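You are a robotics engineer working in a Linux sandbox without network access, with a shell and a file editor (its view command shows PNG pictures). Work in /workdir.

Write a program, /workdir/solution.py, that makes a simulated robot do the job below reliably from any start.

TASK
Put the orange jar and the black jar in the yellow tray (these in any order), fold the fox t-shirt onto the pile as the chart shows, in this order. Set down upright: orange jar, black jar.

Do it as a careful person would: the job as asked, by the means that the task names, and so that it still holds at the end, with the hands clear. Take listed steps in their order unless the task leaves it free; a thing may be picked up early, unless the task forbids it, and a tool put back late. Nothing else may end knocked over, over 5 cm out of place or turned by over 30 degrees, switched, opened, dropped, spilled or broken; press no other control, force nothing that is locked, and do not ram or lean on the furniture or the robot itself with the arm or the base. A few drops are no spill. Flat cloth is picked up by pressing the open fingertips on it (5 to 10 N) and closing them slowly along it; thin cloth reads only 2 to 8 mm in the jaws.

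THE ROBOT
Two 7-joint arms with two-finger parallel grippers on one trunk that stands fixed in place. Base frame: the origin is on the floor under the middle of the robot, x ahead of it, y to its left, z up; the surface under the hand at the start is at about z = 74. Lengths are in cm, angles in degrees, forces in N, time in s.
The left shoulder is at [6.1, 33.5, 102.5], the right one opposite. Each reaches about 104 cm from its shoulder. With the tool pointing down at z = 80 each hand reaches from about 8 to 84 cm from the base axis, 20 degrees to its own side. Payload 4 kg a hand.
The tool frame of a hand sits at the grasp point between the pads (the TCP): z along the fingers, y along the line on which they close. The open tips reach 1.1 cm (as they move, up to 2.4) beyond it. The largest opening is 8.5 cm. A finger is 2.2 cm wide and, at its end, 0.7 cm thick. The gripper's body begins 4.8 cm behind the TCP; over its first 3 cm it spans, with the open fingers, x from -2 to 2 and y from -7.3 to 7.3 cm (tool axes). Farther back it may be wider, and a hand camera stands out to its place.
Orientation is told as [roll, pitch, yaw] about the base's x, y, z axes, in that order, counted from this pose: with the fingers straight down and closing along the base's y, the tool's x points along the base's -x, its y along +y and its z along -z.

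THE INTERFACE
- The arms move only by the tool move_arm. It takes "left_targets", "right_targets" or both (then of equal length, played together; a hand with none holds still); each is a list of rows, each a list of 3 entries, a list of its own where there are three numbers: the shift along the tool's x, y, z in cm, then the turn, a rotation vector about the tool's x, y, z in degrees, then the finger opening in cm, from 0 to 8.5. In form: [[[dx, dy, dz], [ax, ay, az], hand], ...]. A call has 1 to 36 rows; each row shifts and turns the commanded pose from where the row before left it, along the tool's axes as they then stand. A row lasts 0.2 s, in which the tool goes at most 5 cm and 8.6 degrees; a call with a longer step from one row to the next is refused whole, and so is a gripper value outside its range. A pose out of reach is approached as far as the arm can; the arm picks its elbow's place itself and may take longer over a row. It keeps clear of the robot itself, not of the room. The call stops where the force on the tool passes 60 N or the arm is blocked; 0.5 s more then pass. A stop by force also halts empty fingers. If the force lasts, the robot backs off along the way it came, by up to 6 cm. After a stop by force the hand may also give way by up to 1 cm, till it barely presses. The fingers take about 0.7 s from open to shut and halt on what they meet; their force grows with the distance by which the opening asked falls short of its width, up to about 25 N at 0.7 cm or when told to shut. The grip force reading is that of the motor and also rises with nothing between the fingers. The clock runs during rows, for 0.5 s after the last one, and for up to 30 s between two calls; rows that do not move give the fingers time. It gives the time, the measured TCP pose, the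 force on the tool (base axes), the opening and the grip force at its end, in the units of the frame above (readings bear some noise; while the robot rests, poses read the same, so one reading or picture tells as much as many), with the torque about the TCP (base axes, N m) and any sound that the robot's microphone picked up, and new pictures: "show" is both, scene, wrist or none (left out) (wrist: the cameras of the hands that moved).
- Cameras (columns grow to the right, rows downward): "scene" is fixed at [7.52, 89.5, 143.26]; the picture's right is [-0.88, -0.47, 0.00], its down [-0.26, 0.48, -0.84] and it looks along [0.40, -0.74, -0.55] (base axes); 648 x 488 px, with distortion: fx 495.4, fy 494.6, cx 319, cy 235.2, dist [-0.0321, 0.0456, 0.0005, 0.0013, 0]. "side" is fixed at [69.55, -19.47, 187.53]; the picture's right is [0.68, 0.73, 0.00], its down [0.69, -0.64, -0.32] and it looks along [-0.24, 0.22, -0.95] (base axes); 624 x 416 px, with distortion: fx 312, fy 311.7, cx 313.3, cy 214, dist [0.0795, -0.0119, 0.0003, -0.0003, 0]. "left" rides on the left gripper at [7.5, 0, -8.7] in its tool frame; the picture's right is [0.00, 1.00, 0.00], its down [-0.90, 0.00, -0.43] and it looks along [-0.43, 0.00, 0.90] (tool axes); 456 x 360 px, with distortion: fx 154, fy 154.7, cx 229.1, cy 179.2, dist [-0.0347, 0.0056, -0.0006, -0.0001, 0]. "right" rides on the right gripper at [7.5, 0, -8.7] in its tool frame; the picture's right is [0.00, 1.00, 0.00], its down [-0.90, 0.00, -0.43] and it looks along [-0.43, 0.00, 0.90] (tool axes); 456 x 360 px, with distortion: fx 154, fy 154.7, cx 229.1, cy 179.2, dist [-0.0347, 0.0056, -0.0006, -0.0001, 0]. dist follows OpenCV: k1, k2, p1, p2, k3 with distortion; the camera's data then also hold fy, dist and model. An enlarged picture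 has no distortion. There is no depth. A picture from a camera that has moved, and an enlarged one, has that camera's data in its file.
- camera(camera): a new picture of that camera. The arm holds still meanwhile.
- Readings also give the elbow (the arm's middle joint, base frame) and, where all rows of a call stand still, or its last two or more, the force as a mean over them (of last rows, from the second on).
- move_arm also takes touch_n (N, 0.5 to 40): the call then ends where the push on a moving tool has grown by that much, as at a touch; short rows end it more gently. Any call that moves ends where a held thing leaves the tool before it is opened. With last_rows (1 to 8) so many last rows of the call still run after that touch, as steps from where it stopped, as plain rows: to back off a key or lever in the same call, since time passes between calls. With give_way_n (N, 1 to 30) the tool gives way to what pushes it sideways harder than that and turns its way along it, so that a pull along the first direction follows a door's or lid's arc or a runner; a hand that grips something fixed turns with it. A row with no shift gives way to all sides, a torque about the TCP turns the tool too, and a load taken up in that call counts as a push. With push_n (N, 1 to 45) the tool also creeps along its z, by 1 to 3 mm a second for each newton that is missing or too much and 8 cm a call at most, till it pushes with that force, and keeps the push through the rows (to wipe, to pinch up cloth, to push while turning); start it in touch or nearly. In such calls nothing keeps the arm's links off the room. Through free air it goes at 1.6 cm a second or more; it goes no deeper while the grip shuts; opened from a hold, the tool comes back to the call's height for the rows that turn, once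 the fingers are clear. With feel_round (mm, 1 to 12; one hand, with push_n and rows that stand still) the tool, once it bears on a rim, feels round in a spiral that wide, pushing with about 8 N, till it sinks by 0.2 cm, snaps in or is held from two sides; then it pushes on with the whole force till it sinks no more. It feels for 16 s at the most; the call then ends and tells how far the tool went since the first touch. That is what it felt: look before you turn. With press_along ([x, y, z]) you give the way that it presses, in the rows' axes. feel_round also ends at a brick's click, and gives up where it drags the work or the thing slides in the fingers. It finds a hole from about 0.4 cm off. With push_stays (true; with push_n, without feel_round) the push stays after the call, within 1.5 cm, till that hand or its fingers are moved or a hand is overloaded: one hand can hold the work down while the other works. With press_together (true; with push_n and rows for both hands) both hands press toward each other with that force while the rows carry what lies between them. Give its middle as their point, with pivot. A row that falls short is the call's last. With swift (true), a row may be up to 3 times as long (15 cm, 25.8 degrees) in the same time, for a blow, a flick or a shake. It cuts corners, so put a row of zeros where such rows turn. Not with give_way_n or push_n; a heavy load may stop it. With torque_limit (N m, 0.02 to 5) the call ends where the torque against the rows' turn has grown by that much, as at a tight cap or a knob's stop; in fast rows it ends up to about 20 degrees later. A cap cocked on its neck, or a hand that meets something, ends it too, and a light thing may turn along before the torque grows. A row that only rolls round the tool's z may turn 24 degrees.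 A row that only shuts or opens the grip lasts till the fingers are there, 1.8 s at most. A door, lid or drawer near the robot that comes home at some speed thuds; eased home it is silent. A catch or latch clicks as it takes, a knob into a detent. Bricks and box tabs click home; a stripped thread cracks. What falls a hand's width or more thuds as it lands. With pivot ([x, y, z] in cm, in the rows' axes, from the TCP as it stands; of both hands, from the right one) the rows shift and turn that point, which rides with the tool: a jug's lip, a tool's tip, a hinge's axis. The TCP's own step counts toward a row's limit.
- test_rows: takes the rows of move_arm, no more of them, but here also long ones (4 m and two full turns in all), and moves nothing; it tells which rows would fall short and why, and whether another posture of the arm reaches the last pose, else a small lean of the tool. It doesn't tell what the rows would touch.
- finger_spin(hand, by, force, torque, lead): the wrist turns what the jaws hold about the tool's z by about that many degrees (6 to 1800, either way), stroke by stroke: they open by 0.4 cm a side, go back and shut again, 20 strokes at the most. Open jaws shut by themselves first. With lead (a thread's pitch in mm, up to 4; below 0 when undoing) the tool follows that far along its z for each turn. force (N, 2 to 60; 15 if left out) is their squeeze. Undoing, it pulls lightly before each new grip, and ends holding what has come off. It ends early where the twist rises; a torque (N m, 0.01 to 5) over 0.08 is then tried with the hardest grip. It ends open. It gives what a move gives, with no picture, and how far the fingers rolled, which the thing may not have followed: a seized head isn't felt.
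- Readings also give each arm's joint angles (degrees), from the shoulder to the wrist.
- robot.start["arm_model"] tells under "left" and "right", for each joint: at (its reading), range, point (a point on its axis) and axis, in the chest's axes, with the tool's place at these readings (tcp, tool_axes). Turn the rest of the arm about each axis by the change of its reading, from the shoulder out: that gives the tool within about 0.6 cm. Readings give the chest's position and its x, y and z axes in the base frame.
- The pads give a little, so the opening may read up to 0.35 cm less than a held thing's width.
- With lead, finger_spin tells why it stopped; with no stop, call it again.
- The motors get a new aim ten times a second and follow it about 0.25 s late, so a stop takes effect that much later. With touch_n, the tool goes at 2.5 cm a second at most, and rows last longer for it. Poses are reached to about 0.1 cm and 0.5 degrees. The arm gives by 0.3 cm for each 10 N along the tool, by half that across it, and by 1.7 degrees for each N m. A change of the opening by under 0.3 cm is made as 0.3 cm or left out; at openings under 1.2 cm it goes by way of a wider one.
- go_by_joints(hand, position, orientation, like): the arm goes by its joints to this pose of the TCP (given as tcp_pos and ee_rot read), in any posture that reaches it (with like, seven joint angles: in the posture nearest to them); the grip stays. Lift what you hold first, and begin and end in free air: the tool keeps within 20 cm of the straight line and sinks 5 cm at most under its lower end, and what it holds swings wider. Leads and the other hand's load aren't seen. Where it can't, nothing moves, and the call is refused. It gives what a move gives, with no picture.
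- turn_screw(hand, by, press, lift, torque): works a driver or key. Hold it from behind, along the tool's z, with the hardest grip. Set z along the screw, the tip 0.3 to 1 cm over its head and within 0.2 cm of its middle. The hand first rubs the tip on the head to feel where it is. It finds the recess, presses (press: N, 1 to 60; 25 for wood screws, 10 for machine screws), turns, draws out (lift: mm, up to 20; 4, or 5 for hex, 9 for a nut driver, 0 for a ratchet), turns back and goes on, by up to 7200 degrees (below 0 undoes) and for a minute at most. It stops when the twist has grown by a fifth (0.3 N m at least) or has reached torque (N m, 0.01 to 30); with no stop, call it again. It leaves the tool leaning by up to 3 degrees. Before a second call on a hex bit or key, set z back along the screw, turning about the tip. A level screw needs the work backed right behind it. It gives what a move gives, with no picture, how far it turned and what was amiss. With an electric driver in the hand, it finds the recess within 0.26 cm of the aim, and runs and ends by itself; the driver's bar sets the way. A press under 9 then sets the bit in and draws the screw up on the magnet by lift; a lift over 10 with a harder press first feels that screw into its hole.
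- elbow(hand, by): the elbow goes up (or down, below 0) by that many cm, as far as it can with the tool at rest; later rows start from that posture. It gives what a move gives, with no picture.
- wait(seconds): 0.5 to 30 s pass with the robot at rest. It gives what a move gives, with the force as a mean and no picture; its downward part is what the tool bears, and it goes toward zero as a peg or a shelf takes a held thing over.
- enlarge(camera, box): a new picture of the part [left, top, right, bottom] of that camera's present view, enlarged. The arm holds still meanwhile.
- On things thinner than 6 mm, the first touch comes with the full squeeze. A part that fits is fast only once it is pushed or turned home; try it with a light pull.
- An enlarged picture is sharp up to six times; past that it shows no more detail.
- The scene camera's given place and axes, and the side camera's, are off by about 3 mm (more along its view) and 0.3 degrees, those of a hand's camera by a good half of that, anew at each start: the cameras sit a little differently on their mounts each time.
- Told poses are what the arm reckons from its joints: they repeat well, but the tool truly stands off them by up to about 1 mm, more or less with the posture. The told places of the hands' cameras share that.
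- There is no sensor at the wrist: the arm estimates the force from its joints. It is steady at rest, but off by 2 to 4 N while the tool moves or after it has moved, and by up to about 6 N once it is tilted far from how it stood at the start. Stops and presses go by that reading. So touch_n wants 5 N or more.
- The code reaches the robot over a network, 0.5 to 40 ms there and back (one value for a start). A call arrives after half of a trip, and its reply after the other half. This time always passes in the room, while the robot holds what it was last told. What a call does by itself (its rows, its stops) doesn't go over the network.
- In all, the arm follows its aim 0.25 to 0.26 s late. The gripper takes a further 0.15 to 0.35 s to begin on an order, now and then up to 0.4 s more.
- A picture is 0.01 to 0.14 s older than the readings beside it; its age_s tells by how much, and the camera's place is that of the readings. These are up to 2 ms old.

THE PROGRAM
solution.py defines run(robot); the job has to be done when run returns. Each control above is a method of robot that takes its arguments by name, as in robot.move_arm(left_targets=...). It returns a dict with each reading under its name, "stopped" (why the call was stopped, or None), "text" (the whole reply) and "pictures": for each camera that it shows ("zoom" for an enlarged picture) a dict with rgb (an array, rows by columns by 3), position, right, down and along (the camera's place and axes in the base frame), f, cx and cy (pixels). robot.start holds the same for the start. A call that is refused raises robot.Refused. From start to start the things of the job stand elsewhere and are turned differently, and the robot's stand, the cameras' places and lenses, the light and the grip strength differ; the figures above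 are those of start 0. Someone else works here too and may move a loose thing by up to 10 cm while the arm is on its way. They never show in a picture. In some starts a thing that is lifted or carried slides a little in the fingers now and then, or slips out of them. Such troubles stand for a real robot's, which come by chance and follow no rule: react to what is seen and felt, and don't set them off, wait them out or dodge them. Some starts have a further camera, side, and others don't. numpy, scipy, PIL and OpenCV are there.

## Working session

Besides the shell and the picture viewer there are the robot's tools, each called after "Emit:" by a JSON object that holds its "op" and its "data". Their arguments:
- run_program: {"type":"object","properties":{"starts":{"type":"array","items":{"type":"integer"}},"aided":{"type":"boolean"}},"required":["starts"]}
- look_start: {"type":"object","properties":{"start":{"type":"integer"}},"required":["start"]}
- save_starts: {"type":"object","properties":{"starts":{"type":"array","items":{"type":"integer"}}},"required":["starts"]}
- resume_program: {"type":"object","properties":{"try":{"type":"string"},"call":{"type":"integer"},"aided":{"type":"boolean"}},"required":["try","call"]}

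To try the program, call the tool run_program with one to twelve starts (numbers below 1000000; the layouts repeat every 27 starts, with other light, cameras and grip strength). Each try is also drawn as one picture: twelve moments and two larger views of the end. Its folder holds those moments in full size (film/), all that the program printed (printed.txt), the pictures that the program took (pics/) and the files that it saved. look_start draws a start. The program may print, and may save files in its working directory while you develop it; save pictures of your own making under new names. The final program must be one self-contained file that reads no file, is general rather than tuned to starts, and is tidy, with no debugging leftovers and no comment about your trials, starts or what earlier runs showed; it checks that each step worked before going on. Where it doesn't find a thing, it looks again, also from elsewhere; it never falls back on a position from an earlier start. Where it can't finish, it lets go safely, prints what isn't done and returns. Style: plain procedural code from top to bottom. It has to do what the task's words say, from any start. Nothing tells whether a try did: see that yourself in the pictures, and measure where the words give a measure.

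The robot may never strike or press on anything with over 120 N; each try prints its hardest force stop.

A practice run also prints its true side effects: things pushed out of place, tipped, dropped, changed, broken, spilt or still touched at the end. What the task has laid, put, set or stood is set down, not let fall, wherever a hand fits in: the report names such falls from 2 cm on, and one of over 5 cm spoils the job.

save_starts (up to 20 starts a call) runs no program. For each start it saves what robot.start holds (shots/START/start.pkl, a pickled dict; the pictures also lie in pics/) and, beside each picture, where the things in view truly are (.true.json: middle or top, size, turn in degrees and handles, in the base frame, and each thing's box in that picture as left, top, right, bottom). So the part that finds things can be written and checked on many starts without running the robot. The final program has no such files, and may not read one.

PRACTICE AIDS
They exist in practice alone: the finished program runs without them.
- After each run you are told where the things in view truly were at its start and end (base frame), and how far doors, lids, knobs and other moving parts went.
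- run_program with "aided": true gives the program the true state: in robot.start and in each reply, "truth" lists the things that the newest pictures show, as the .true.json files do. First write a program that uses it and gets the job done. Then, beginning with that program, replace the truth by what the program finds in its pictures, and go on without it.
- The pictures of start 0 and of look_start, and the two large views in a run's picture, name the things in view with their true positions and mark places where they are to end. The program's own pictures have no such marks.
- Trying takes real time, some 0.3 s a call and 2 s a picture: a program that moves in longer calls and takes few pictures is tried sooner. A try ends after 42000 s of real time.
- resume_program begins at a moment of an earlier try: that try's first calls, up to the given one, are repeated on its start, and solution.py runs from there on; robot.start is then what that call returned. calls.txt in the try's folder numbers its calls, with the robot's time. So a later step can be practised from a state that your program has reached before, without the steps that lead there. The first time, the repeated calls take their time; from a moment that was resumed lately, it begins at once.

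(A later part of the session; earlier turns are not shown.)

```bash
cd /workdir && sed -n 420,830p solution.py
```

```text
JAR_WIDTH, JAR_HEIGHT = 4.1, 5.3
TRAY_LENGTH, TRAY_WIDTH, TRAY_RIM, TRAY_FLOOR = 15.0, 9.5, 2.5, 0.4
PILE_LENGTH, PILE_WIDTH, PILE_HEIGHT = 22.9, 18.9, 4.2
CHART_WIDTH, CHART_DEPTH, CHART_HEIGHT = 42.0, 19.3, 26.5
PRINT_ON_PILE = (3.5, -0.55, -12.5)


def on_table():
    return MAP_XY[..., 0] > state["edge"] + 0.4


def find_edge(views):
    """The x of the table's near edge."""
    edges = []
    for view in views:
        near = np.abs(MAP_XY[0, :, 1] - view["position"][1]) < 8
        table = mask_of(view, "table")[:200, near].mean(1)
        edges.append(MAP_XY[np.argmin(np.cumsum(table - 0.2)), 0, 0])
    return float(max(edges))


def find_wall(view):
    """The y of the wall beyond the pile, from the dark line along its foot; close by the pile if none shows."""
    rows = np.abs(MAP_XY[:, 0, 0] - state["edge"] - 42) < 22
    profile = ndimage.gaussian_filter1d(np.percentile(to_map(view, 0, view["light"])[rows], 65, axis=0), 2)
    beyond = state["pile"][1] - MAP_XY[0, :, 1]
    dips = (ndimage.grey_closing(profile, 25) - profile) * (beyond > 14) * (beyond < 50)
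    return float(MAP_XY[0, np.argmax(dips), 1] + 0.5 if dips.max() > 0.03 else state["pile"][1] - 17)


def find_tray(view):
    for blob in blobs(grown(grown(mask_of(view, "yellow", TRAY_RIM) & on_table(), 0.6), -0.6), 35):
        frame, length, width = box_around(MAP_XY[blob])
        if abs(length - TRAY_LENGTH) < 2.5 and abs(width - TRAY_WIDTH) < 2.5:
            return frame
    return None


def find_pile(view, height=PILE_HEIGHT):
    """The frame of the pile's top shirt, pointing to its collar, from the fox printed on it."""
    teal = mask_of(view, "teal", height)
    warm = mask_of(view, "warm", height) & on_table()
    for blob in blobs(grown(grown(warm, 0.8), -0.8), 25):
        fox = drawn(hull_of(MAP_XY[blob]))
        ring = grown(fox, 2.5) & ~grown(fox, 1)
        if area_of(fox) > 130 or teal[ring].mean() < 0.7 or not mask_of(view, "seen", height)[ring].all():
            continue
        points = MAP_XY[blobs(grown(fox, 1.0) & ~teal, 0)[0]].astype(float)
        centre = points.mean(0)
        axis = np.linalg.eigh(np.cov(points.T))[1][:, 1]
        band = np.array([[along, side] for along in (10.5, 11.5) for side in range(-6, 7)])
        ahead, behind = (sample(teal.astype(np.float32), to_world([*centre, bearing(way)], band)).mean()
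                         for way in (axis, -axis))
        angle = bearing(axis if ahead - behind + 0.5 * axis[0] > 0 else -axis) + PRINT_ON_PILE[2]
        return np.array([*to_world([*centre, angle], PRINT_ON_PILE[:2]), angle])
    return None


def pile_cover(view):
    return hidden_by(view, rectangle(state["pile"], PILE_LENGTH + 2.6, PILE_WIDTH + 3.4), PILE_HEIGHT)


def find_chart(view, taken):
    """The frame at the middle of the chart's foot, pointing to its back, from its lowest line of print."""
    light = view["light"]
    paper = cv2.morphologyEx(light, cv2.MORPH_CLOSE, np.ones((7, 7), np.uint8))
    marks = to_map(view, 0, (paper - light) / (paper + 0.05) * (paper > 0.6)) > 0.17
    marks &= (MAP_XY[..., 0] > state["edge"] + 35) & ~taken & grown(mask_of(view, "seen"), -1.5)
    clusters = blobs(grown(marks, 3), 500)
    if not clusters:
        return None
    points = MAP_XY[clusters[0] & marks]
    hull = hull_of(points)
    sides = np.roll(hull, -1, 0) - hull
    front = np.argmin(sides[:, 1] + 0.5 * np.abs(sides[:, 0]))
    frame = np.array([*hull[front], bearing(sides[front]) + 90])
    local = to_local(frame, points)
    row = local[local[:, 0] < 3, 1]
    if abs(np.ptp(row) - CHART_WIDTH) > 16:
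        return None
    return np.array([*to_world(frame, [-0.5, row.max() - CHART_WIDTH / 2]), frame[2]])


def clearance(points, radii=0.0):
    """How far balls at these points stay from the pile, the tray with the jars, the chart and the wall."""
    points = np.asarray(points, float)
    height = points[..., 2] - TABLE

    def from_block(local, length, width, top):
        gaps = np.stack([np.abs(local[..., 0]) - length / 2, np.abs(local[..., 1]) - width / 2, height - top])
        return np.linalg.norm(np.maximum(gaps, 0), axis=0) + np.minimum(gaps.max(0), 0)

    pile = from_block(to_local(state["pile"], points), PILE_LENGTH + 2, PILE_WIDTH + 2, PILE_HEIGHT)
    tray = from_block(to_local(state["tray"], points), TRAY_LENGTH, TRAY_WIDTH, JAR_HEIGHT + TRAY_FLOOR)
    local = to_local(state["chart"], points)
    chart = from_block(local - [CHART_DEPTH / 2, 0], CHART_DEPTH, CHART_WIDTH, CHART_HEIGHT)
    chart = np.maximum(chart, 0.4 * height - 0.92 * local[..., 0])
    return np.min([pile, tray, chart, points[..., 1] - state.get("wall", -np.inf)], 0) - radii


def hand_balls(pose):
    """Balls that cover a hand, its camera and its wrist."""
    half = pose[6] / 2
    balls = [[0, 0, -10, 4.5], [0, 0, -17, 4.8], [0, 0, -24, 4.8], [0, 0, -31, 6], [7.5, 0, -10, 3], [-5, 0, -10.5, 2.8]]
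    for side in (-1, 1):
        balls += [[0, side * (half + 0.3), 1.4, 1.2], [0, side * (half + 1.5), -2.5, 1.8],
                  [0, side * 5.2, -6.3, 2.2], [6, side * 3, -16, 2.5]]
    balls = np.array(balls)
    return pose[:3] + balls[:, :3] @ tool_axes(pose).T, balls[:, 3]


def arm_balls(hand, pose):
    """Balls that cover a whole arm, with its elbow up."""
    line = wrist_of(pose) - SHOULDER[hand]
    span = norm(line)
    ahead = min(UPPER_ARM, (span ** 2 + UPPER_ARM ** 2 - FOREARM ** 2) / (2 * span))
    up = np.cross(line / span, np.append(unit(bearing(line) + 90), 0))
    elbow = SHOULDER[hand] + ahead * line / span + np.sqrt(UPPER_ARM ** 2 - ahead ** 2) * up
    links = np.vstack([np.linspace(SHOULDER[hand], elbow, 7), np.linspace(elbow, wrist_of(pose), 6)[1:-1]])
    centres, radii = hand_balls(pose)
    return np.vstack([centres, links]), np.append(radii, np.full(len(links), 5.5))


def gap_between(one, other):
    return float((np.linalg.norm(one[0][:, None] - other[0], axis=2) - one[1][:, None] - other[1]).min())


def awkwardness(hand, pose):
    """A cost for a pose: near things, near the end of the wrist's roll, cramped or out of reach."""
    roll = abs(pose[3] - outward(hand, wrist_of(pose)))
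    room = clearance(*hand_balls(pose)).min()
    cramp = 29 - norm((wrist_of(pose) - SHOULDER[hand])[:2])
    return 3 * max(0, 2 - room) ** 2 + max(0, roll - 145) ** 2 / 60 + max(0, cramp) ** 2 / 4 + 10 * max(0, strain(hand, pose))


def overhead(hand, centre, distance, heading=0.0, lean=(0, 0)):
    """The pose from which a hand's camera looks at a place, leaning outward as much as the arm needs."""
    for extra in range(0, 60, 2):
        pose = np.array([0, 0, 0, heading, *(lean + extra * unit(outward(hand, centre))), 8.5])
        pose[:3] = at(centre, 0) - tool_axes(pose) @ [7.5 - 0.05 * distance, 0, distance - 8.7]
        if strain(hand, pose) <= 0 and ("chart" not in state or clearance(*hand_balls(pose)).min() > 3):
            break
    return pose


def aside(hand, centre):
    """A pose in which a hand leaves room for the other one's work at a place."""
    side = np.sign(SHOULDER[hand][1])
    point = at([50, side * max(18, side * centre[1] + 34)], 28)
    return make_pose(hand, point, np.clip(pose_of(hand)[3], -70, 70), pose_of(hand)[6])


def look_down(hand, centre, distance, radius=None, heading=0.0, lean=(0, 0)):
    travel({hand: overhead(hand, centre, distance, heading, lean), other_than(hand): aside(other_than(hand), centre)})
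    return look(hand) if radius is None else look(hand, centre, radius)


def survey_front():
    """Finds the table's edge, the tray and the pile."""
    for hand in HANDS:
        go_upright(hand, make_pose(hand, at([48, 0.6 * SHOULDER[hand][1]], 37), 90, 8.5))
    for lean in (12, 34, -12, 24, 0):
        travel({"left": make_pose("left", at([46, 20 + lean / 3], 40), 90, 8.5, (0, lean)),
                "right": make_pose("right", at([46, -22 - lean / 3], 40), 90, 8.5, (0, -lean))})
        views = [look(hand) for hand in HANDS]
        state.setdefault("edge", find_edge(views))
        for name, find in (("tray", find_tray), ("pile", find_pile)):
            frames = [frame for frame in map(find, views) if frame is not None]
            if frames:
                state.setdefault(name, frames[0])
        if "tray" in state and "pile" in state:
            return
    raise Unfinished("the tray or the pile was not found")


def look_at_pile():
    """Renews the pile's place from close above."""
    for distance in (44, 54):
        pile = find_pile(look_down("right", state["pile"][:2] + [3, 0], distance, 0.55 * distance, heading=90))
        if pile is not None and norm(pile[:2] - state["pile"][:2]) < 15:
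            state["pile"] = pile
            return


def chart_cover(view):
    foot = rectangle([*to_world(state["chart"], [CHART_DEPTH / 2, 0]), state["chart"][2]], CHART_DEPTH, CHART_WIDTH)
    top = to_world(state["chart"], [[13, CHART_WIDTH / 2], [13, -CHART_WIDTH / 2]])
    eye = np.asarray(view["position"])
    top = eye[:2] + (top - eye[:2]) * (eye[2] - TABLE) / max(eye[2] - TABLE - CHART_HEIGHT, 5)
    return drawn(hull_of(np.vstack([foot, top])))


def survey_back():
    """Finds the chart and the crumpled shirt."""
    between = (state["tray"][1] + state["pile"][1]) / 2
    for ahead, across in ((52, -18), (58, -10), (48, -26)):
        centre = np.array([state["edge"] + ahead, between + across])
        travel({"left": aside("left", centre), "right": overhead("right", centre, 57, 0, (20, 0))})
        view = look("right", centre + [8, -across], 38)
        tray = hidden_by(view, rectangle(state["tray"], TRAY_LENGTH, TRAY_WIDTH), JAR_HEIGHT)
        cloth = np.any([drawn(outline_of(blob)) for blob in blobs(mask_of(view, "teal"), 1)] + [tray], 0)
        chart = find_chart(view, grown(cloth, 2))
        if chart is None:
            continue
        state["chart"] = chart
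        view = look("right")
        heaps = blobs(mask_of(view, "teal") & ~pile_cover(view) & ~chart_cover(view), 120)
        if heaps:
            far = MAP_XY[heaps[0]].mean(0).astype(float)
            state["shirt"] = far + 0.1 * (view["position"][:2] - far)
            state["wall"] = find_wall(view)
            return
    raise Unfinished("the chart or the shirt was not found")


# ---------------------------------------------------------------- the jars

JARS = {"black jar": ("dark", 0.45), "orange jar": ("orange", 0.3)}
JAR_GRIP = 3.5


def outline_contrast(layer, outline, normals):
    """How much higher a map layer is just inside than just outside each of these outlines."""
    steps = sample(layer, outline - 0.3 * normals) - sample(layer, outline + 0.3 * normals)
    return np.sort(np.sign(steps) * np.sqrt(np.abs(steps)))[..., :-7].mean(-1)


def jar_outline(view, place, axis):
    """Points and normals round the patch of table that a jar hides: standing, or lying along the bearing given."""
    along = np.array([0.0, 0.0, 1.0]) if axis is None else np.append(unit(axis), 0)
    across = np.append(unit((axis or 0) + 90), 0)
    ring = unit(np.arange(0, 360, 20)).T @ np.array([across, np.cross(along, across)]) * (JAR_WIDTH / 2 - 0.05)
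    middle = at(place, (JAR_HEIGHT if axis is None else JAR_WIDTH) / 2 + TRAY_FLOOR * in_tray(place))
    rays = np.vstack([middle + ring + end * along * JAR_HEIGHT / 2 for end in (-1, 1)]) - view["position"]
    hull = hull_of(view["position"][:2] + rays[:, :2] * (TABLE - view["position"][2]) / rays[:, 2:])
    points = evenly_round(hull, 28)
    tangents = np.roll(points, -1, 0) - np.roll(points, 1, 0)
    return points, tangents[:, ::-1] * [1, -1] / np.linalg.norm(tangents, axis=1, keepdims=True)


def find_jar(view, name):
    """The middle of a jar on the table or in the tray, and the bearing along which it lies (None if it stands)."""
    colour, least = JARS[name]
    plain = np.median(view[colour][view["table"] > 0]) if view["table"].max() > 0 else 0
    table = mask_of(view, "seen") & on_table()
    layer = np.where(table, to_map(view, 0, view[colour]), plain).astype(np.float32)
    free = grown(table, -2) & (to_local(state["chart"], MAP_XY)[..., 0] < 0) & ~pile_cover(view)
    free &= ~grown(grown(mask_of(view, "teal", JAR_HEIGHT / 2), -1.0), 3)
    spot = (cv2.GaussianBlur(layer, (0, 0), 7) - cv2.GaussianBlur(layer, (0, 0), 12)) * free * grown(layer > 0, 1.5)

    def fitted(place, axis):
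        for step, count in ((0.4, 9), (0.1, 7)):
            shifts = step * (np.indices((count, count)).reshape(2, -1).T - count // 2)
            outline, normals = jar_outline(view, place, axis)
            contrast = outline_contrast(layer, outline + shifts[:, None], normals)
            place = place + shifts[contrast >= contrast.max() - 0.01].mean(0)
        return contrast.max(), place, axis

    peaks = (spot > 0) & (spot == cv2.dilate(spot, np.ones((9, 9))))
    guesses = MAP_XY[peaks][np.argsort(-spot[peaks])[:5]].astype(float)
    guesses += (view["position"][:2] - guesses) * JAR_HEIGHT / 2 / (view["position"][2] - TABLE)
    fits = [fitted(guess, axis) for guess in guesses for axis in [None, *range(0, 180, 10)]]
    contrast, place, axis = max(fits, key=lambda fit: fit[0], default=(0, None, None))
    return (place, axis) if contrast > least else (None, None)


def in_tray(places, margin=-1.0):
    return np.all(np.abs(to_local(state["tray"], places)) - margin < [TRAY_LENGTH / 2, TRAY_WIDTH / 2], -1)


def look_for_jars(hand):
    """Where the jars are, and which of them seem to lie on their side; the tray's place is renewed too."""
    places, tipped = {}, {}
    middle = np.array([state["edge"] + 24, state["tray"][1]])
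    for shift, distance in (((0, 0), 44), ((0, -16), 48), ((0, 16), 48), ((12, 0), 48), ((0, -32), 48), ((0, 32), 48)):
        view = look_down(hand, middle + shift, distance, 30, heading=90)
        tray = find_tray(view)
        if tray is not None:
            state["tray"] = tray
        for name in JARS.keys() - places.keys():
            place, axis = find_jar(view, name)
            if place is not None:
                places[name], tipped[name] = place, axis is not None
        if len(places) == len(JARS):
            break
    return places, tipped


def jar_heading(hand, place, others):
    """A heading at which the open fingers pass the other jar and the tray's rim."""
    def cost(heading):
        fingers = np.array([place + side * unit(heading + 90) for side in (-6, -4, 4, 6)])
        room = [np.linalg.norm(fingers - other, axis=1).min() - JAR_WIDTH / 2 for other in others]
        rim = np.abs(to_local(state["tray"], fingers[1:3])) - [TRAY_LENGTH / 2, TRAY_WIDTH / 2]
        return abs(heading - outward(hand, place)) / 200 - min(room + [np.abs(rim.max(1)).min(), 4])

    return min(outward(hand, place) + np.arange(-90, 91, 10), key=cost)


def holds_jar(hand):
    return JAR_WIDTH - 0.8 < width_of(hand) < JAR_WIDTH + 0.4


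def let_go_and_rise(hand, opening=6.0):
    opened = changed(pose_of(hand), opening=opening)
    move({hand: opened})
    move({hand: changed(opened, (0, 0, max(0, TABLE + 13 - opened[2])))}, pace=3)


def grip_jar(hand, place, heading, height, opening):
    move({hand: make_pose(hand, at(place, 8.5), heading, opening)})
    if move({hand: make_pose(hand, at(place, height + TRAY_FLOOR * in_tray(place)), heading, opening)}, pace=1, touch_n=12):
        move({hand: changed(pose_of(hand), opening=0)})
        if holds_jar(hand):
            return True
    let_go_and_rise(hand, opening)
    return False


def pick_jar(hand, name, place, others):
    for _ in range(4):
        heading = jar_heading(hand, place, others)
        travel({hand: make_pose(hand, at(place - 1.5 * unit(heading), 11), heading, 7.5)})
        seen, axis = find_jar(look(hand), name)
        if seen is None or axis is not None:
            return False
        moved, place = norm(seen - place), seen
        if moved < 1.2:
            break
    return grip_jar(hand, place, heading, JAR_GRIP, 7.5)


def lid_bearing(view, name, place, axis):
    """The bearing of a lying jar's lid, which is its wider end."""
    across = np.arange(-3, 3, 0.02)
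    widths = []
    for end in (1, -1):
        points = [[at(to_world([*place, axis], [end * along, side]), JAR_WIDTH / 2) for side in across] for along in (1.6, 1.8, 2.0)]
        profile = cv2.remap(view[JARS[name][0]], project(view, points).astype(np.float32), None, cv2.INTER_LINEAR).mean(0)
        slope = ndimage.gaussian_filter1d(profile, 3, order=1)
        widths.append(across[np.argmin(slope * (across > 1.6))] - across[np.argmax(slope * (across < -1.6))])
    return axis if widths[0] > widths[1] else axis + 180


def stand_jar_up(hand, name, place, others):
    """Lays a tipped jar across the arm's reach on a free spot, takes it aslant and turns it onto its foot.

    Returns False if a close look shows that the jar is standing after all.
    """
    view = look_down(hand, place, 24, 8, outward(hand, place) + 90, -15 * unit(outward(hand, place)))
    place, axis = find_jar(view, name)
    if axis is None:
        return place is None
    heading = outward(hand, place) + 45 + wrap(axis - outward(hand, place) - 45, 180)
    lid_side = np.sign(unit(lid_bearing(view, name, place, axis)) @ unit(heading))
    spots = [SHOULDER[hand][:2] + reach * unit(angle) for reach in (38, 44, 50) for angle in range(-60, 31, 10)]
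    spot = max(spots, key=lambda spot: -0.05 * norm(spot - place) + min(
        [16, clearance(at(spot, 0)), 2 * (spot[0] - state["edge"])] + [norm(spot - other) - 2 for other in others]))
    if not grip_jar(hand, place, heading, 2.6, 6.5):
        return True
    across = outward(hand, spot) + 90
    lean = unit(across) * (-40 if lid_side > 0 else 50)
    steps = [([make_pose(hand, at(place, 9), heading, 0), make_pose(hand, at(spot, 9), across, 0),
               make_pose(hand, at(spot, 4), across, 0)], {"pace": 3}),
             (make_pose(hand, at(spot, 2.6), across, 0), {"pace": 0.4, "touch_n": 7}),
             ([make_pose(hand, at(spot, 2.6), across, 5.2), make_pose(hand, at(spot, 2.75), across, 5.2, lean / 2),
               make_pose(hand, at(spot, 2.6), across, 5.2, lean), make_pose(hand, at(spot, 2.6), across, 0, lean)], {}),
             ([make_pose(hand, at(spot, 5), across, 0, lean),
               make_pose(hand, at(spot, 5), across, 0, lean + 90 * lid_side * unit(across))], {"pace": 2}),
             (make_pose(hand, at(spot, 2.6), across, 0, lean + 90 * lid_side * unit(across)), {"pace": 0.4, "touch_n": 7})]
    for way, options in steps:
        if holds_jar(hand):
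            move({hand: way}, **options)
    let_go_and_rise(hand, 7.5)
    return True


def free_slot(place, others):
    """The end of the tray that is farther from a jar in it, or else from the jar that is still to come."""
    slots = to_world(state["tray"], [[-3.3, 0], [3.3, 0]])
    return max(slots, key=lambda slot: norm(slot - others[0]) if others else -norm(slot - place))


def slide_in_fingers(hand, view, name):
    """How far the held jar has slid down, from where the far edge of its lid shows."""
    pose = measured_pose(hand)
    slides = np.arange(-0.6, 4, 0.1)
    edge = np.array([[[-JAR_WIDTH / 2, side, JAR_GRIP - JAR_HEIGHT + slide] for slide in slides] for side in (-0.4, 0, 0.4)])
    pixels = project(view, pose[:3] + edge @ tool_axes(pose).T).astype(np.float32)
    profile = cv2.remap(view["whole"][JARS[name][0]], pixels, None, cv2.INTER_LINEAR).mean(0)
    return max(0.0, slides[np.argmax(profile > (profile.min() + profile.max()) / 2)] - 0.3)


def place_jar(hand, name, others):
    """Carries the held jar low over the tray's rim and sets it down; False if it got lost on the way."""
    start = pose_of(hand)
    way = np.linspace(start[:2], free_slot(start[:2], others), 40)
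    crowded = any(np.linalg.norm(way - other, axis=1).min() < 8 and not in_tray(other) for other in others)
    height = JAR_GRIP + (JAR_HEIGHT if crowded else TRAY_RIM) + 2.4
    before_rim = way[max(0, np.argmax(in_tray(way, 5)) - 1)]
    move({hand: [make_pose(hand, at(place, height), start[3], 0) for place in (start, before_rim)]}, pace=[2, 3])
    slide = slide_in_fingers(hand, look(hand), name)
    for _ in range(4):
        slot = free_slot(start[:2], others)
        heading = outward(hand, slot) + wrap(state["tray"][2] - outward(hand, slot), 180)
        if abs(wrap(bearing(state["tray"][:2] - slot) - outward(hand, slot))) < 150:
            heading = bearing(state["tray"][:2] - slot)
        if holds_jar(hand):
            move({hand: [make_pose(hand, at(pose_of(hand), height + slide), pose_of(hand)[3], 0),
                         make_pose(hand, at(slot - 4 * unit(heading), height + slide), heading, 0)]}, pace=3)
```

```bash
cd /workdir && sed -n 830,1170p solution.py
```

```text
                         make_pose(hand, at(slot - 4 * unit(heading), height + slide), heading, 0)]}, pace=3)
        if not holds_jar(hand):
            let_go_and_rise(hand, 7.5)
            return False
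        view = look(hand)
        tray, slide = find_tray(view), slide_in_fingers(hand, view, name)
        if tray is None:
            height = min(height + 7, 24)
            continue
        moved = norm(tray[:2] - state["tray"][:2])
        state["tray"] = tray
        if moved < 1.2:
            break
    slot = free_slot(start[:2], others)
    move({hand: [make_pose(hand, at(place, level + slide), heading, 0)
                 for place, level in ((pose_of(hand), height), (slot, height), (slot, 7.5))]}, pace=3)
    if holds_jar(hand):
        move({hand: make_pose(hand, at(slot, JAR_GRIP + TRAY_FLOOR - 0.3), heading, 0)}, pace=0.4, touch_n=7)
    held = holds_jar(hand)
    let_go_and_rise(hand, 5.6)
    return held


def put_jars_in_tray():
    """Returns the jars that do not stand in the tray in the end."""
    hand = "left" if state["tray"][1] > -8 else "right"
    for _ in range(12):
        places, tipped = look_for_jars(hand)
        waiting = [name for name in places if tipped[name] or not in_tray(places[name])]
        if not waiting:
            break
        name = min(waiting, key=lambda jar: norm(places[jar] - state["tray"][:2]))
        others = [place for other, place in places.items() if other != name]
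        if tipped[name] and stand_jar_up(hand, name, places[name], others):
            continue
        if not in_tray(places[name]) and pick_jar(hand, name, places[name], others):
            place_jar(hand, name, others)
    return [name for name in JARS if name not in places or name in waiting]


# ---------------------------------------------------------------- handling cloth

HOVER = 8.0


def level_pose(hand, point, heading, opening, lean=0.0):
    """A pose with both fingertips on the table at the point, leaning along its heading more if the reach needs it."""
    sign = np.sign(unit(heading) @ unit(outward(hand, point)) + 1e-6)
    for extra in range(0, 49, 4):
        pose = tips_at(np.array([*point, 0, heading, *((lean + sign * extra) * unit(heading)), opening]), 0)
        if strain(hand, pose) <= 0:
            break
    return pose


def grip_choices(hand, point, closing, opening, leeway=30.0, turn=0.0, camera_side=None, target=None):
    """Costs and poses of pinches at a point that close about along a bearing and leave room to turn after, best first."""
    choices = []
    for heading in closing + 90 + np.arange(0, 360, 15):
        for lean in (0, -14, 14):
            pose = level_pose(hand, point, outward(hand, point) + wrap(heading - outward(hand, point)), opening, lean)
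            roll = pose[3] + turn - outward(hand, point if target is None else target)
            cost = awkwardness(hand, pose) + (norm(pose[4:6]) / 18) ** 2 + (wrap(heading - 90 - closing, 180) / leeway) ** 2
            cost += max(0, abs(roll) - 135) ** 2 / 300 + abs(roll) / 300
            if camera_side is not None:
                cost += 1.5 * (1 - unit(heading) @ unit(camera_side))
            choices.append((cost, pose))
    return sorted(choices, key=lambda choice: choice[0])


def grip_pair(wishes, orders=(HANDS, HANDS[::-1])):
    """The hands and poses for two pinches at once, with the arms clear of each other there and at the targets."""
    pairs = []
    for hands in orders:
        sides = [[(cost, pose, arm_balls(hand, pose),
                   arm_balls(hand, held_pose(hand, at(wish.get("target", wish["point"]), 3), pose[3], pose[4:6])))
                  for cost, pose in grip_choices(hand, **wish)[:28]] for hand, wish in zip(hands, wishes)]
        for one in sides[0]:
            for other in sides[1]:
                gap = min(gap_between(one[2], other[2]), gap_between(one[3], other[3]))
                pairs.append((one[0] + other[0] + max(0, 5 - gap) ** 2 / 2, dict(zip(hands, (one[1], other[1]))), gap))
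    best = min(pairs, key=lambda pair: pair[0])
    return best[1]


def held_pose(hand, point, heading, lean=(0, 0)):
    """A pose for a hand that holds cloth: the wrist keeps its winding and stays short of its stops."""
    pose = make_pose(hand, point, heading, 0, lean)
    centre = outward(hand, wrist_of(pose))
    pose[3] = np.clip(heading, centre - 165, centre + 165)
    return pose


def hover(grips, highest=20.0):
    """Brings the hands to a hand's width over these poses, coming down on them from no higher than is given."""
    ways = {}
    for hand, grip in grips.items():
        levels = (np.clip(pose_of(hand)[2] - TABLE, HOVER, highest), HOVER)
        ways[hand] = [changed(held_pose(hand, at(grip, level), grip[3], grip[4:6]), opening=grip[6]) for level in levels]
    return travel(ways)


def holds_cloth(hands):
    return all(0.09 < width_of(hand) < 1.8 for hand in hands)


def pinch(grips, level=0.0):
    """Presses the open fingertips on the cloth and closes them along it."""
    press = 0.15
    if not move({hand: [tips_at(grip, level + 1.5), tips_at(grip, level - press)] for hand, grip in grips.items()},
                pace=[4, 0.9]):
        return False
    move({hand: tips_at(changed(grip, opening=0), level - press) for hand, grip in grips.items()})
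    return holds_cloth(grips)


def release(hands, opening=4.0, rise=8.0):
    move({hand: [changed(pose_of(hand), opening=opening), changed(pose_of(hand), (0, 0, rise), opening)] for hand in hands}, pace=3)


def set_cloth_down():
    """Lowers whatever cloth the hands hold, and lets go of it."""
    ways = {}
    for hand in HANDS:
        pose = pose_of(hand)
        if holds_cloth([hand]):
            lower = [changed(pose, (0, 0, -drop)) for drop in np.arange(0, pose[2] - tips_at(pose, 1)[2])]
            ways[hand] = [pose, *itertools.takewhile(lambda low: troubles(hand, low)[0] < 2, lower)][-1]
    if ways:
        move(ways, pace=3)
    release(HANDS)


def wish(point, height, heading, lean=(0, 0), opening=0.0):
    """Like a pose, but with the place of the fingertips and their height above the table."""
    return np.array([*point, height, heading, *lean, opening], float)


def pose_for(wished):
    pose = tips_at(wished, wished[2])
    pose[:2] -= 2.3 * tool_axes(pose)[:2, 2]
    return pose


def troubles(hand, pose):
    """How much a pose is near things, near the end of the wrist's roll, cramped and strained."""
    wrist = wrist_of(pose)
    centres, radii = hand_balls(pose)
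    room = min(clearance(centres, radii)[radii > 1.5].min(), (centres[:, 2] - radii)[radii > 2].min() - TABLE + 1)
    return np.maximum(0, [2 * (2 - room), (abs(pose[3] - outward(hand, wrist)) - 145) / 6,
                          (29 - norm((wrist - SHOULDER[hand])[:2])) / 1.5, 3 * strain(hand, pose) + pose[6]])


def settle(wishes, leeway, guess):
    """Turns and leans the hands from what is wished, about as far as the leeway allows, till the arms are at ease.

    The leeway is in degrees: of the heading, of the lean along the heading and of the lean across it.
    """
    def poses(changes):
        return {hand: pose_for(wished + [0, 0, 0, turn, *to_world([0, 0, wished[3] + turn], lean), 0])
                for (hand, wished), (turn, *lean) in zip(wishes.items(), changes.reshape(-1, 3))}

    def misses(changes):
        hands = poses(changes).items()
        gaps = [gap_between(*[arm_balls(hand, changed(pose, (0, 0, rise))) for hand, pose in hands]) + rise / 8
                for rise in (0, HOVER) if len(hands) == 2]
        return np.hstack([((changes - 0.6 * guess).reshape(-1, 3) / leeway).ravel(), 1.2 * (6 - min(gaps + [6])),
                          *[troubles(hand, pose) for hand, pose in hands]])

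    best = optimize.least_squares(misses, guess + 1, lambda changes: optimize.approx_fprime(changes, misses, 0.3),
                                  x_scale=10, ftol=0.01, max_nfev=25)
    return 2 * best.cost, poses(best.x), best.x


def plan(courses, leeways):
    """The easiest way for the hands to follow these courses of wishes: poses for each hand.

    Either hand may take a course, with its camera on either side; a dict of courses fixes the hands.
    """
    if isinstance(courses, dict):
        shares = [courses]
    else:
        shares = [dict(zip(hands, courses)) for hands in (HANDS, HANDS[::-1])]
    options = []
    for share in shares:
        for flips in itertools.product((0, 180), repeat=len(share)):
            option, winding = {}, 0
            for (hand, course), flip in zip(share.items(), flips):
                rolls = np.array([wished[3] + flip - outward(hand, wished) for wished in course])
                middle = (rolls.min() + rolls.max()) / 2
                option[hand] = np.array(course) + [0, 0, 0, flip + wrap(middle) - middle, 0, 0, 0]
                winding += (wrap(middle) / 150) ** 2
            options.append([winding, option, [], np.zeros(3 * len(share))])
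    while True:
        best = min(options, key=lambda option: option[0])
        cost, option, steps, changes = best
        if len(steps) == len(leeways):
            ways = {hand: np.array([step[hand] for step in steps]) for hand in option}
            return ways
        more, poses, best[3] = settle({hand: course[len(steps)] for hand, course in option.items()}, leeways[len(steps)], changes)
        best[0] += more
        steps.append(poses)


PINCHING, CARRYING, STEADY, LAYING = (14, 14, 2), (30, 25, 25), (10, 14, 20), (14, 20, 15)


def opened_outward(grip, inward, opening):
    """The pose in which the inner finger stands where the fingers of the grip meet."""
    closing = unit(grip[3] + 90) * np.sign(unit(grip[3] + 90) @ unit(inward))
    return changed(grip, [*(-closing * opening / 2), 0], opening)


def pinch_edges(grips, inward):
    """Presses each hand's inner finger on the cloth and gathers the edge against it with the outer one."""
    astride = {hand: opened_outward(grip, inward, grip[6]) for hand, grip in grips.items()}
    descents = {hand: [tips_at(pose, height) for height in (3, 1.5, -0.2)] for hand, pose in astride.items()}
    if not (hover(astride, HOVER) and move(descents, pace=[4, 1.6, 0.9])):
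        return False
    ways = {}
    for hand, grip in grips.items():
        give = measured_pose(hand)[2] - descents[hand][-1][2]
        press = 0.2 + np.clip(0.65 - give, 0, 0.5)
        ways[hand] = [tips_at(opened_outward(grip, inward, opening), -press)
                      for opening in (*np.linspace(grip[6], 1.3, int(grip[6] + 0.5)), 0, 0)]
    move(ways)
    return holds_cloth(grips)


def slide_off(hands, way, slide, opening=1.9):
    """Opens the hands a little and moves them on along a bearing, which strokes the held edge flat."""
    move({hand: [changed(pose_of(hand), [*(far * unit(way)), up], opening)
                 for far, up in ((0, 0), (slide, 0), (slide + 1, 1.5), (slide, 4), (0, HOVER))] for hand in hands},
         pace=[1, 1.2, 2, 4, 4])


# ---------------------------------------------------------------- seeing the shirt
# The shirt's frame lies in its middle and points from the collar to the hem.

def shirt_in(view, height=0.2):
    """The part of the table that the shirt covers in a view."""
    tray = hidden_by(view, rectangle(state["tray"], TRAY_LENGTH, TRAY_WIDTH), JAR_HEIGHT + 1)
    cloth = mask_of(view, "teal", height) | (mask_of(view, "warm", height) & on_table() & ~grown(tray, 1.5))
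    parts = blobs(grown(grown(cloth & ~pile_cover(view) & ~chart_cover(view), 0.2), -0.2), 40)
    if not parts:
        return np.zeros(MAP_SHAPE, bool)
    return grown(grown(drawn(outline_of(parts[0])), -0.4), 0.4)


def look_at_shirt(distance=58.0):
    """A view of the whole shirt, with its mask and outline."""
    centre = state["shirt"]
    for attempt in range(5):
        hand = "left" if centre[1] > 12 else "right"
        view = look_down(hand, centre, distance, 0.6 * distance if attempt == 0 else None)
        mask = shirt_in(view)
        if area_of(mask) > 100:
            outline = outline_of(mask).astype(float)
            centre = state["shirt"] = (outline.min(0) + outline.max(0)) / 2
            if attempt >= 2 or mask_of(view, "seen")[grown(mask, 0.8)].all():
                return {**view, "mask": mask, "outline": outline}
        else:
            centre = np.array([state["edge"] + 32, np.interp(attempt, [0, 3], [state["pile"][1], state["tray"][1]])])
        distance = min(distance + 6, 64)
    raise Unfinished("the shirt was lost from sight")


def corner_toward(outline, direction, inset):
    """The point just inside the outline's outermost corner along a bearing, and the bearing into the cloth."""
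    tip = np.argmax(outline @ unit(direction))
    sides = [outline[(tip + step) % len(outline)] - outline[tip] for step in (18, -18)]
    inward = bearing(sides[0] / norm(sides[0]) - sides[1] / norm(sides[1])) + 90
    return outline[tip] + inset * unit(inward), inward


def long_axis(outline):
    """The bearing of an outline's longest chord, from its right end to its left."""
    hull = hull_of(outline)
    chords = (hull[:, None] - hull).reshape(-1, 2)
    return 110 + wrap(bearing(max(chords, key=norm)) - 110, 180)


def extent(outline, start, direction):
    """How far an outline reaches from a point along a bearing."""
    local = to_local([*start, direction], outline)
    return float(local[np.argmax(local[:, 0] - 100 * np.maximum(0, np.abs(local[:, 1]) - 0.2)), 0])


def fit_shirt(view, guess, half_widths):
    """The frame of the flat shirt from its outline, and how far hem, sides and shoulders are from where they should be.

    A side's half width is None while that side is not folded in.
    """
    parts = []
    for side, half in zip((1, -1), half_widths):
        corner, chest, shoulder = (15.6, 16.3, 12.5) if half is None else (half, half, half - 1)
        parts += [np.linspace(*np.array(ends) * [1, side], 8) for ends in (
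            ([22, 1], [22, corner - 1]), ([21, corner], [-1, chest]), ([-21.8, 6], [-22 + 0.45 * (shoulder - 5.6), shoulder]))]
    parts = np.array(parts + [[[-20.7 - 1.2 * (across / 5.4) ** 2, across] for across in np.linspace(-5, 5, 8)]])
    distances = distances_to(view["mask"])

    def misses(values):
        skew = np.where(parts[..., :1] > 0, values[3], values[4])
        return sample(distances, to_world(values, parts + skew * parts[..., ::-1] * [1, 0]))

    fit = optimize.least_squares(lambda values: np.append(misses(values), 3 * values[3:]), [*guess, 0, 0],
                                 loss="soft_l1", f_scale=0.5, diff_step=None, x_scale=[1, 1, 3, 0.05, 0.05],
                                 jac=lambda values: optimize.approx_fprime(
                                     values, lambda v: np.append(misses(v), 3 * v[3:]), [0.1, 0.1, 0.3, 0.005, 0.005]))
    return fit.x[:3], misses(fit.x)


def box_along(view, frame):
    """The frame, length and width of the rectangle round the shirt, turned about like the frame given."""
    box = box_around(view["outline"])[0]
    box[2] = frame[2] + wrap(box[2] - frame[2], 90)
    return box, *np.ptp(to_local(box, view["outline"]), axis=0)


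# ---------------------------------------------------------------- spreading the shirt

SHIRT_LENGTH = 44.0
FLAT_HALF = np.array([[22, 15.6], [-3.8, 16.4], [-3, 20], [-11.5, 23], [-17.8, 15], [-22, 5.6]])
SHAKEN_HALF = np.array([[20, 18], [-2, 18], [-3, 25], [-14, 25]])


def choose_place(half_outline, leeway):
    """The frame for an outline that leaves most room around it, with its far corners in reach of both hands."""
    outline = np.vstack([half_outline, half_outline[::-1] * [1, -1]])
    rim = np.linspace(outline, np.roll(outline, -1, 0), 4, endpoint=False).reshape(-1, 2)

    def cost(frame):
        points = to_world(frame, np.vstack([rim, rim / 2]) + [0, 1])
        room = clearance(np.column_stack([points, np.full(len(points), TABLE + 2)]))
        reach = max(norm(corner - SHOULDER[hand][:2]) for corner in to_world(frame, outline[[0, -1]]) for hand in HANDS)
        return (np.sum(np.maximum(0, 9 - room) ** 3) / 30 + 4 * max(0, state["edge"] + 3 - points[:, 0].min()) ** 2
                + max(0, reach - 84) ** 2 / leeway ** 2 * 4 + (frame[2] / leeway) ** 2 + abs(frame[1]) / 20 + (frame[0] - 52) ** 2 / 100)

    between = (state["tray"][1] + state["pile"][1]) / 2
    best = np.array([state["edge"] + 27, between, 0])
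    for steps in ([3, 4, 8], [1, 1.3, 3], [0.3, 0.4, 1]):
```

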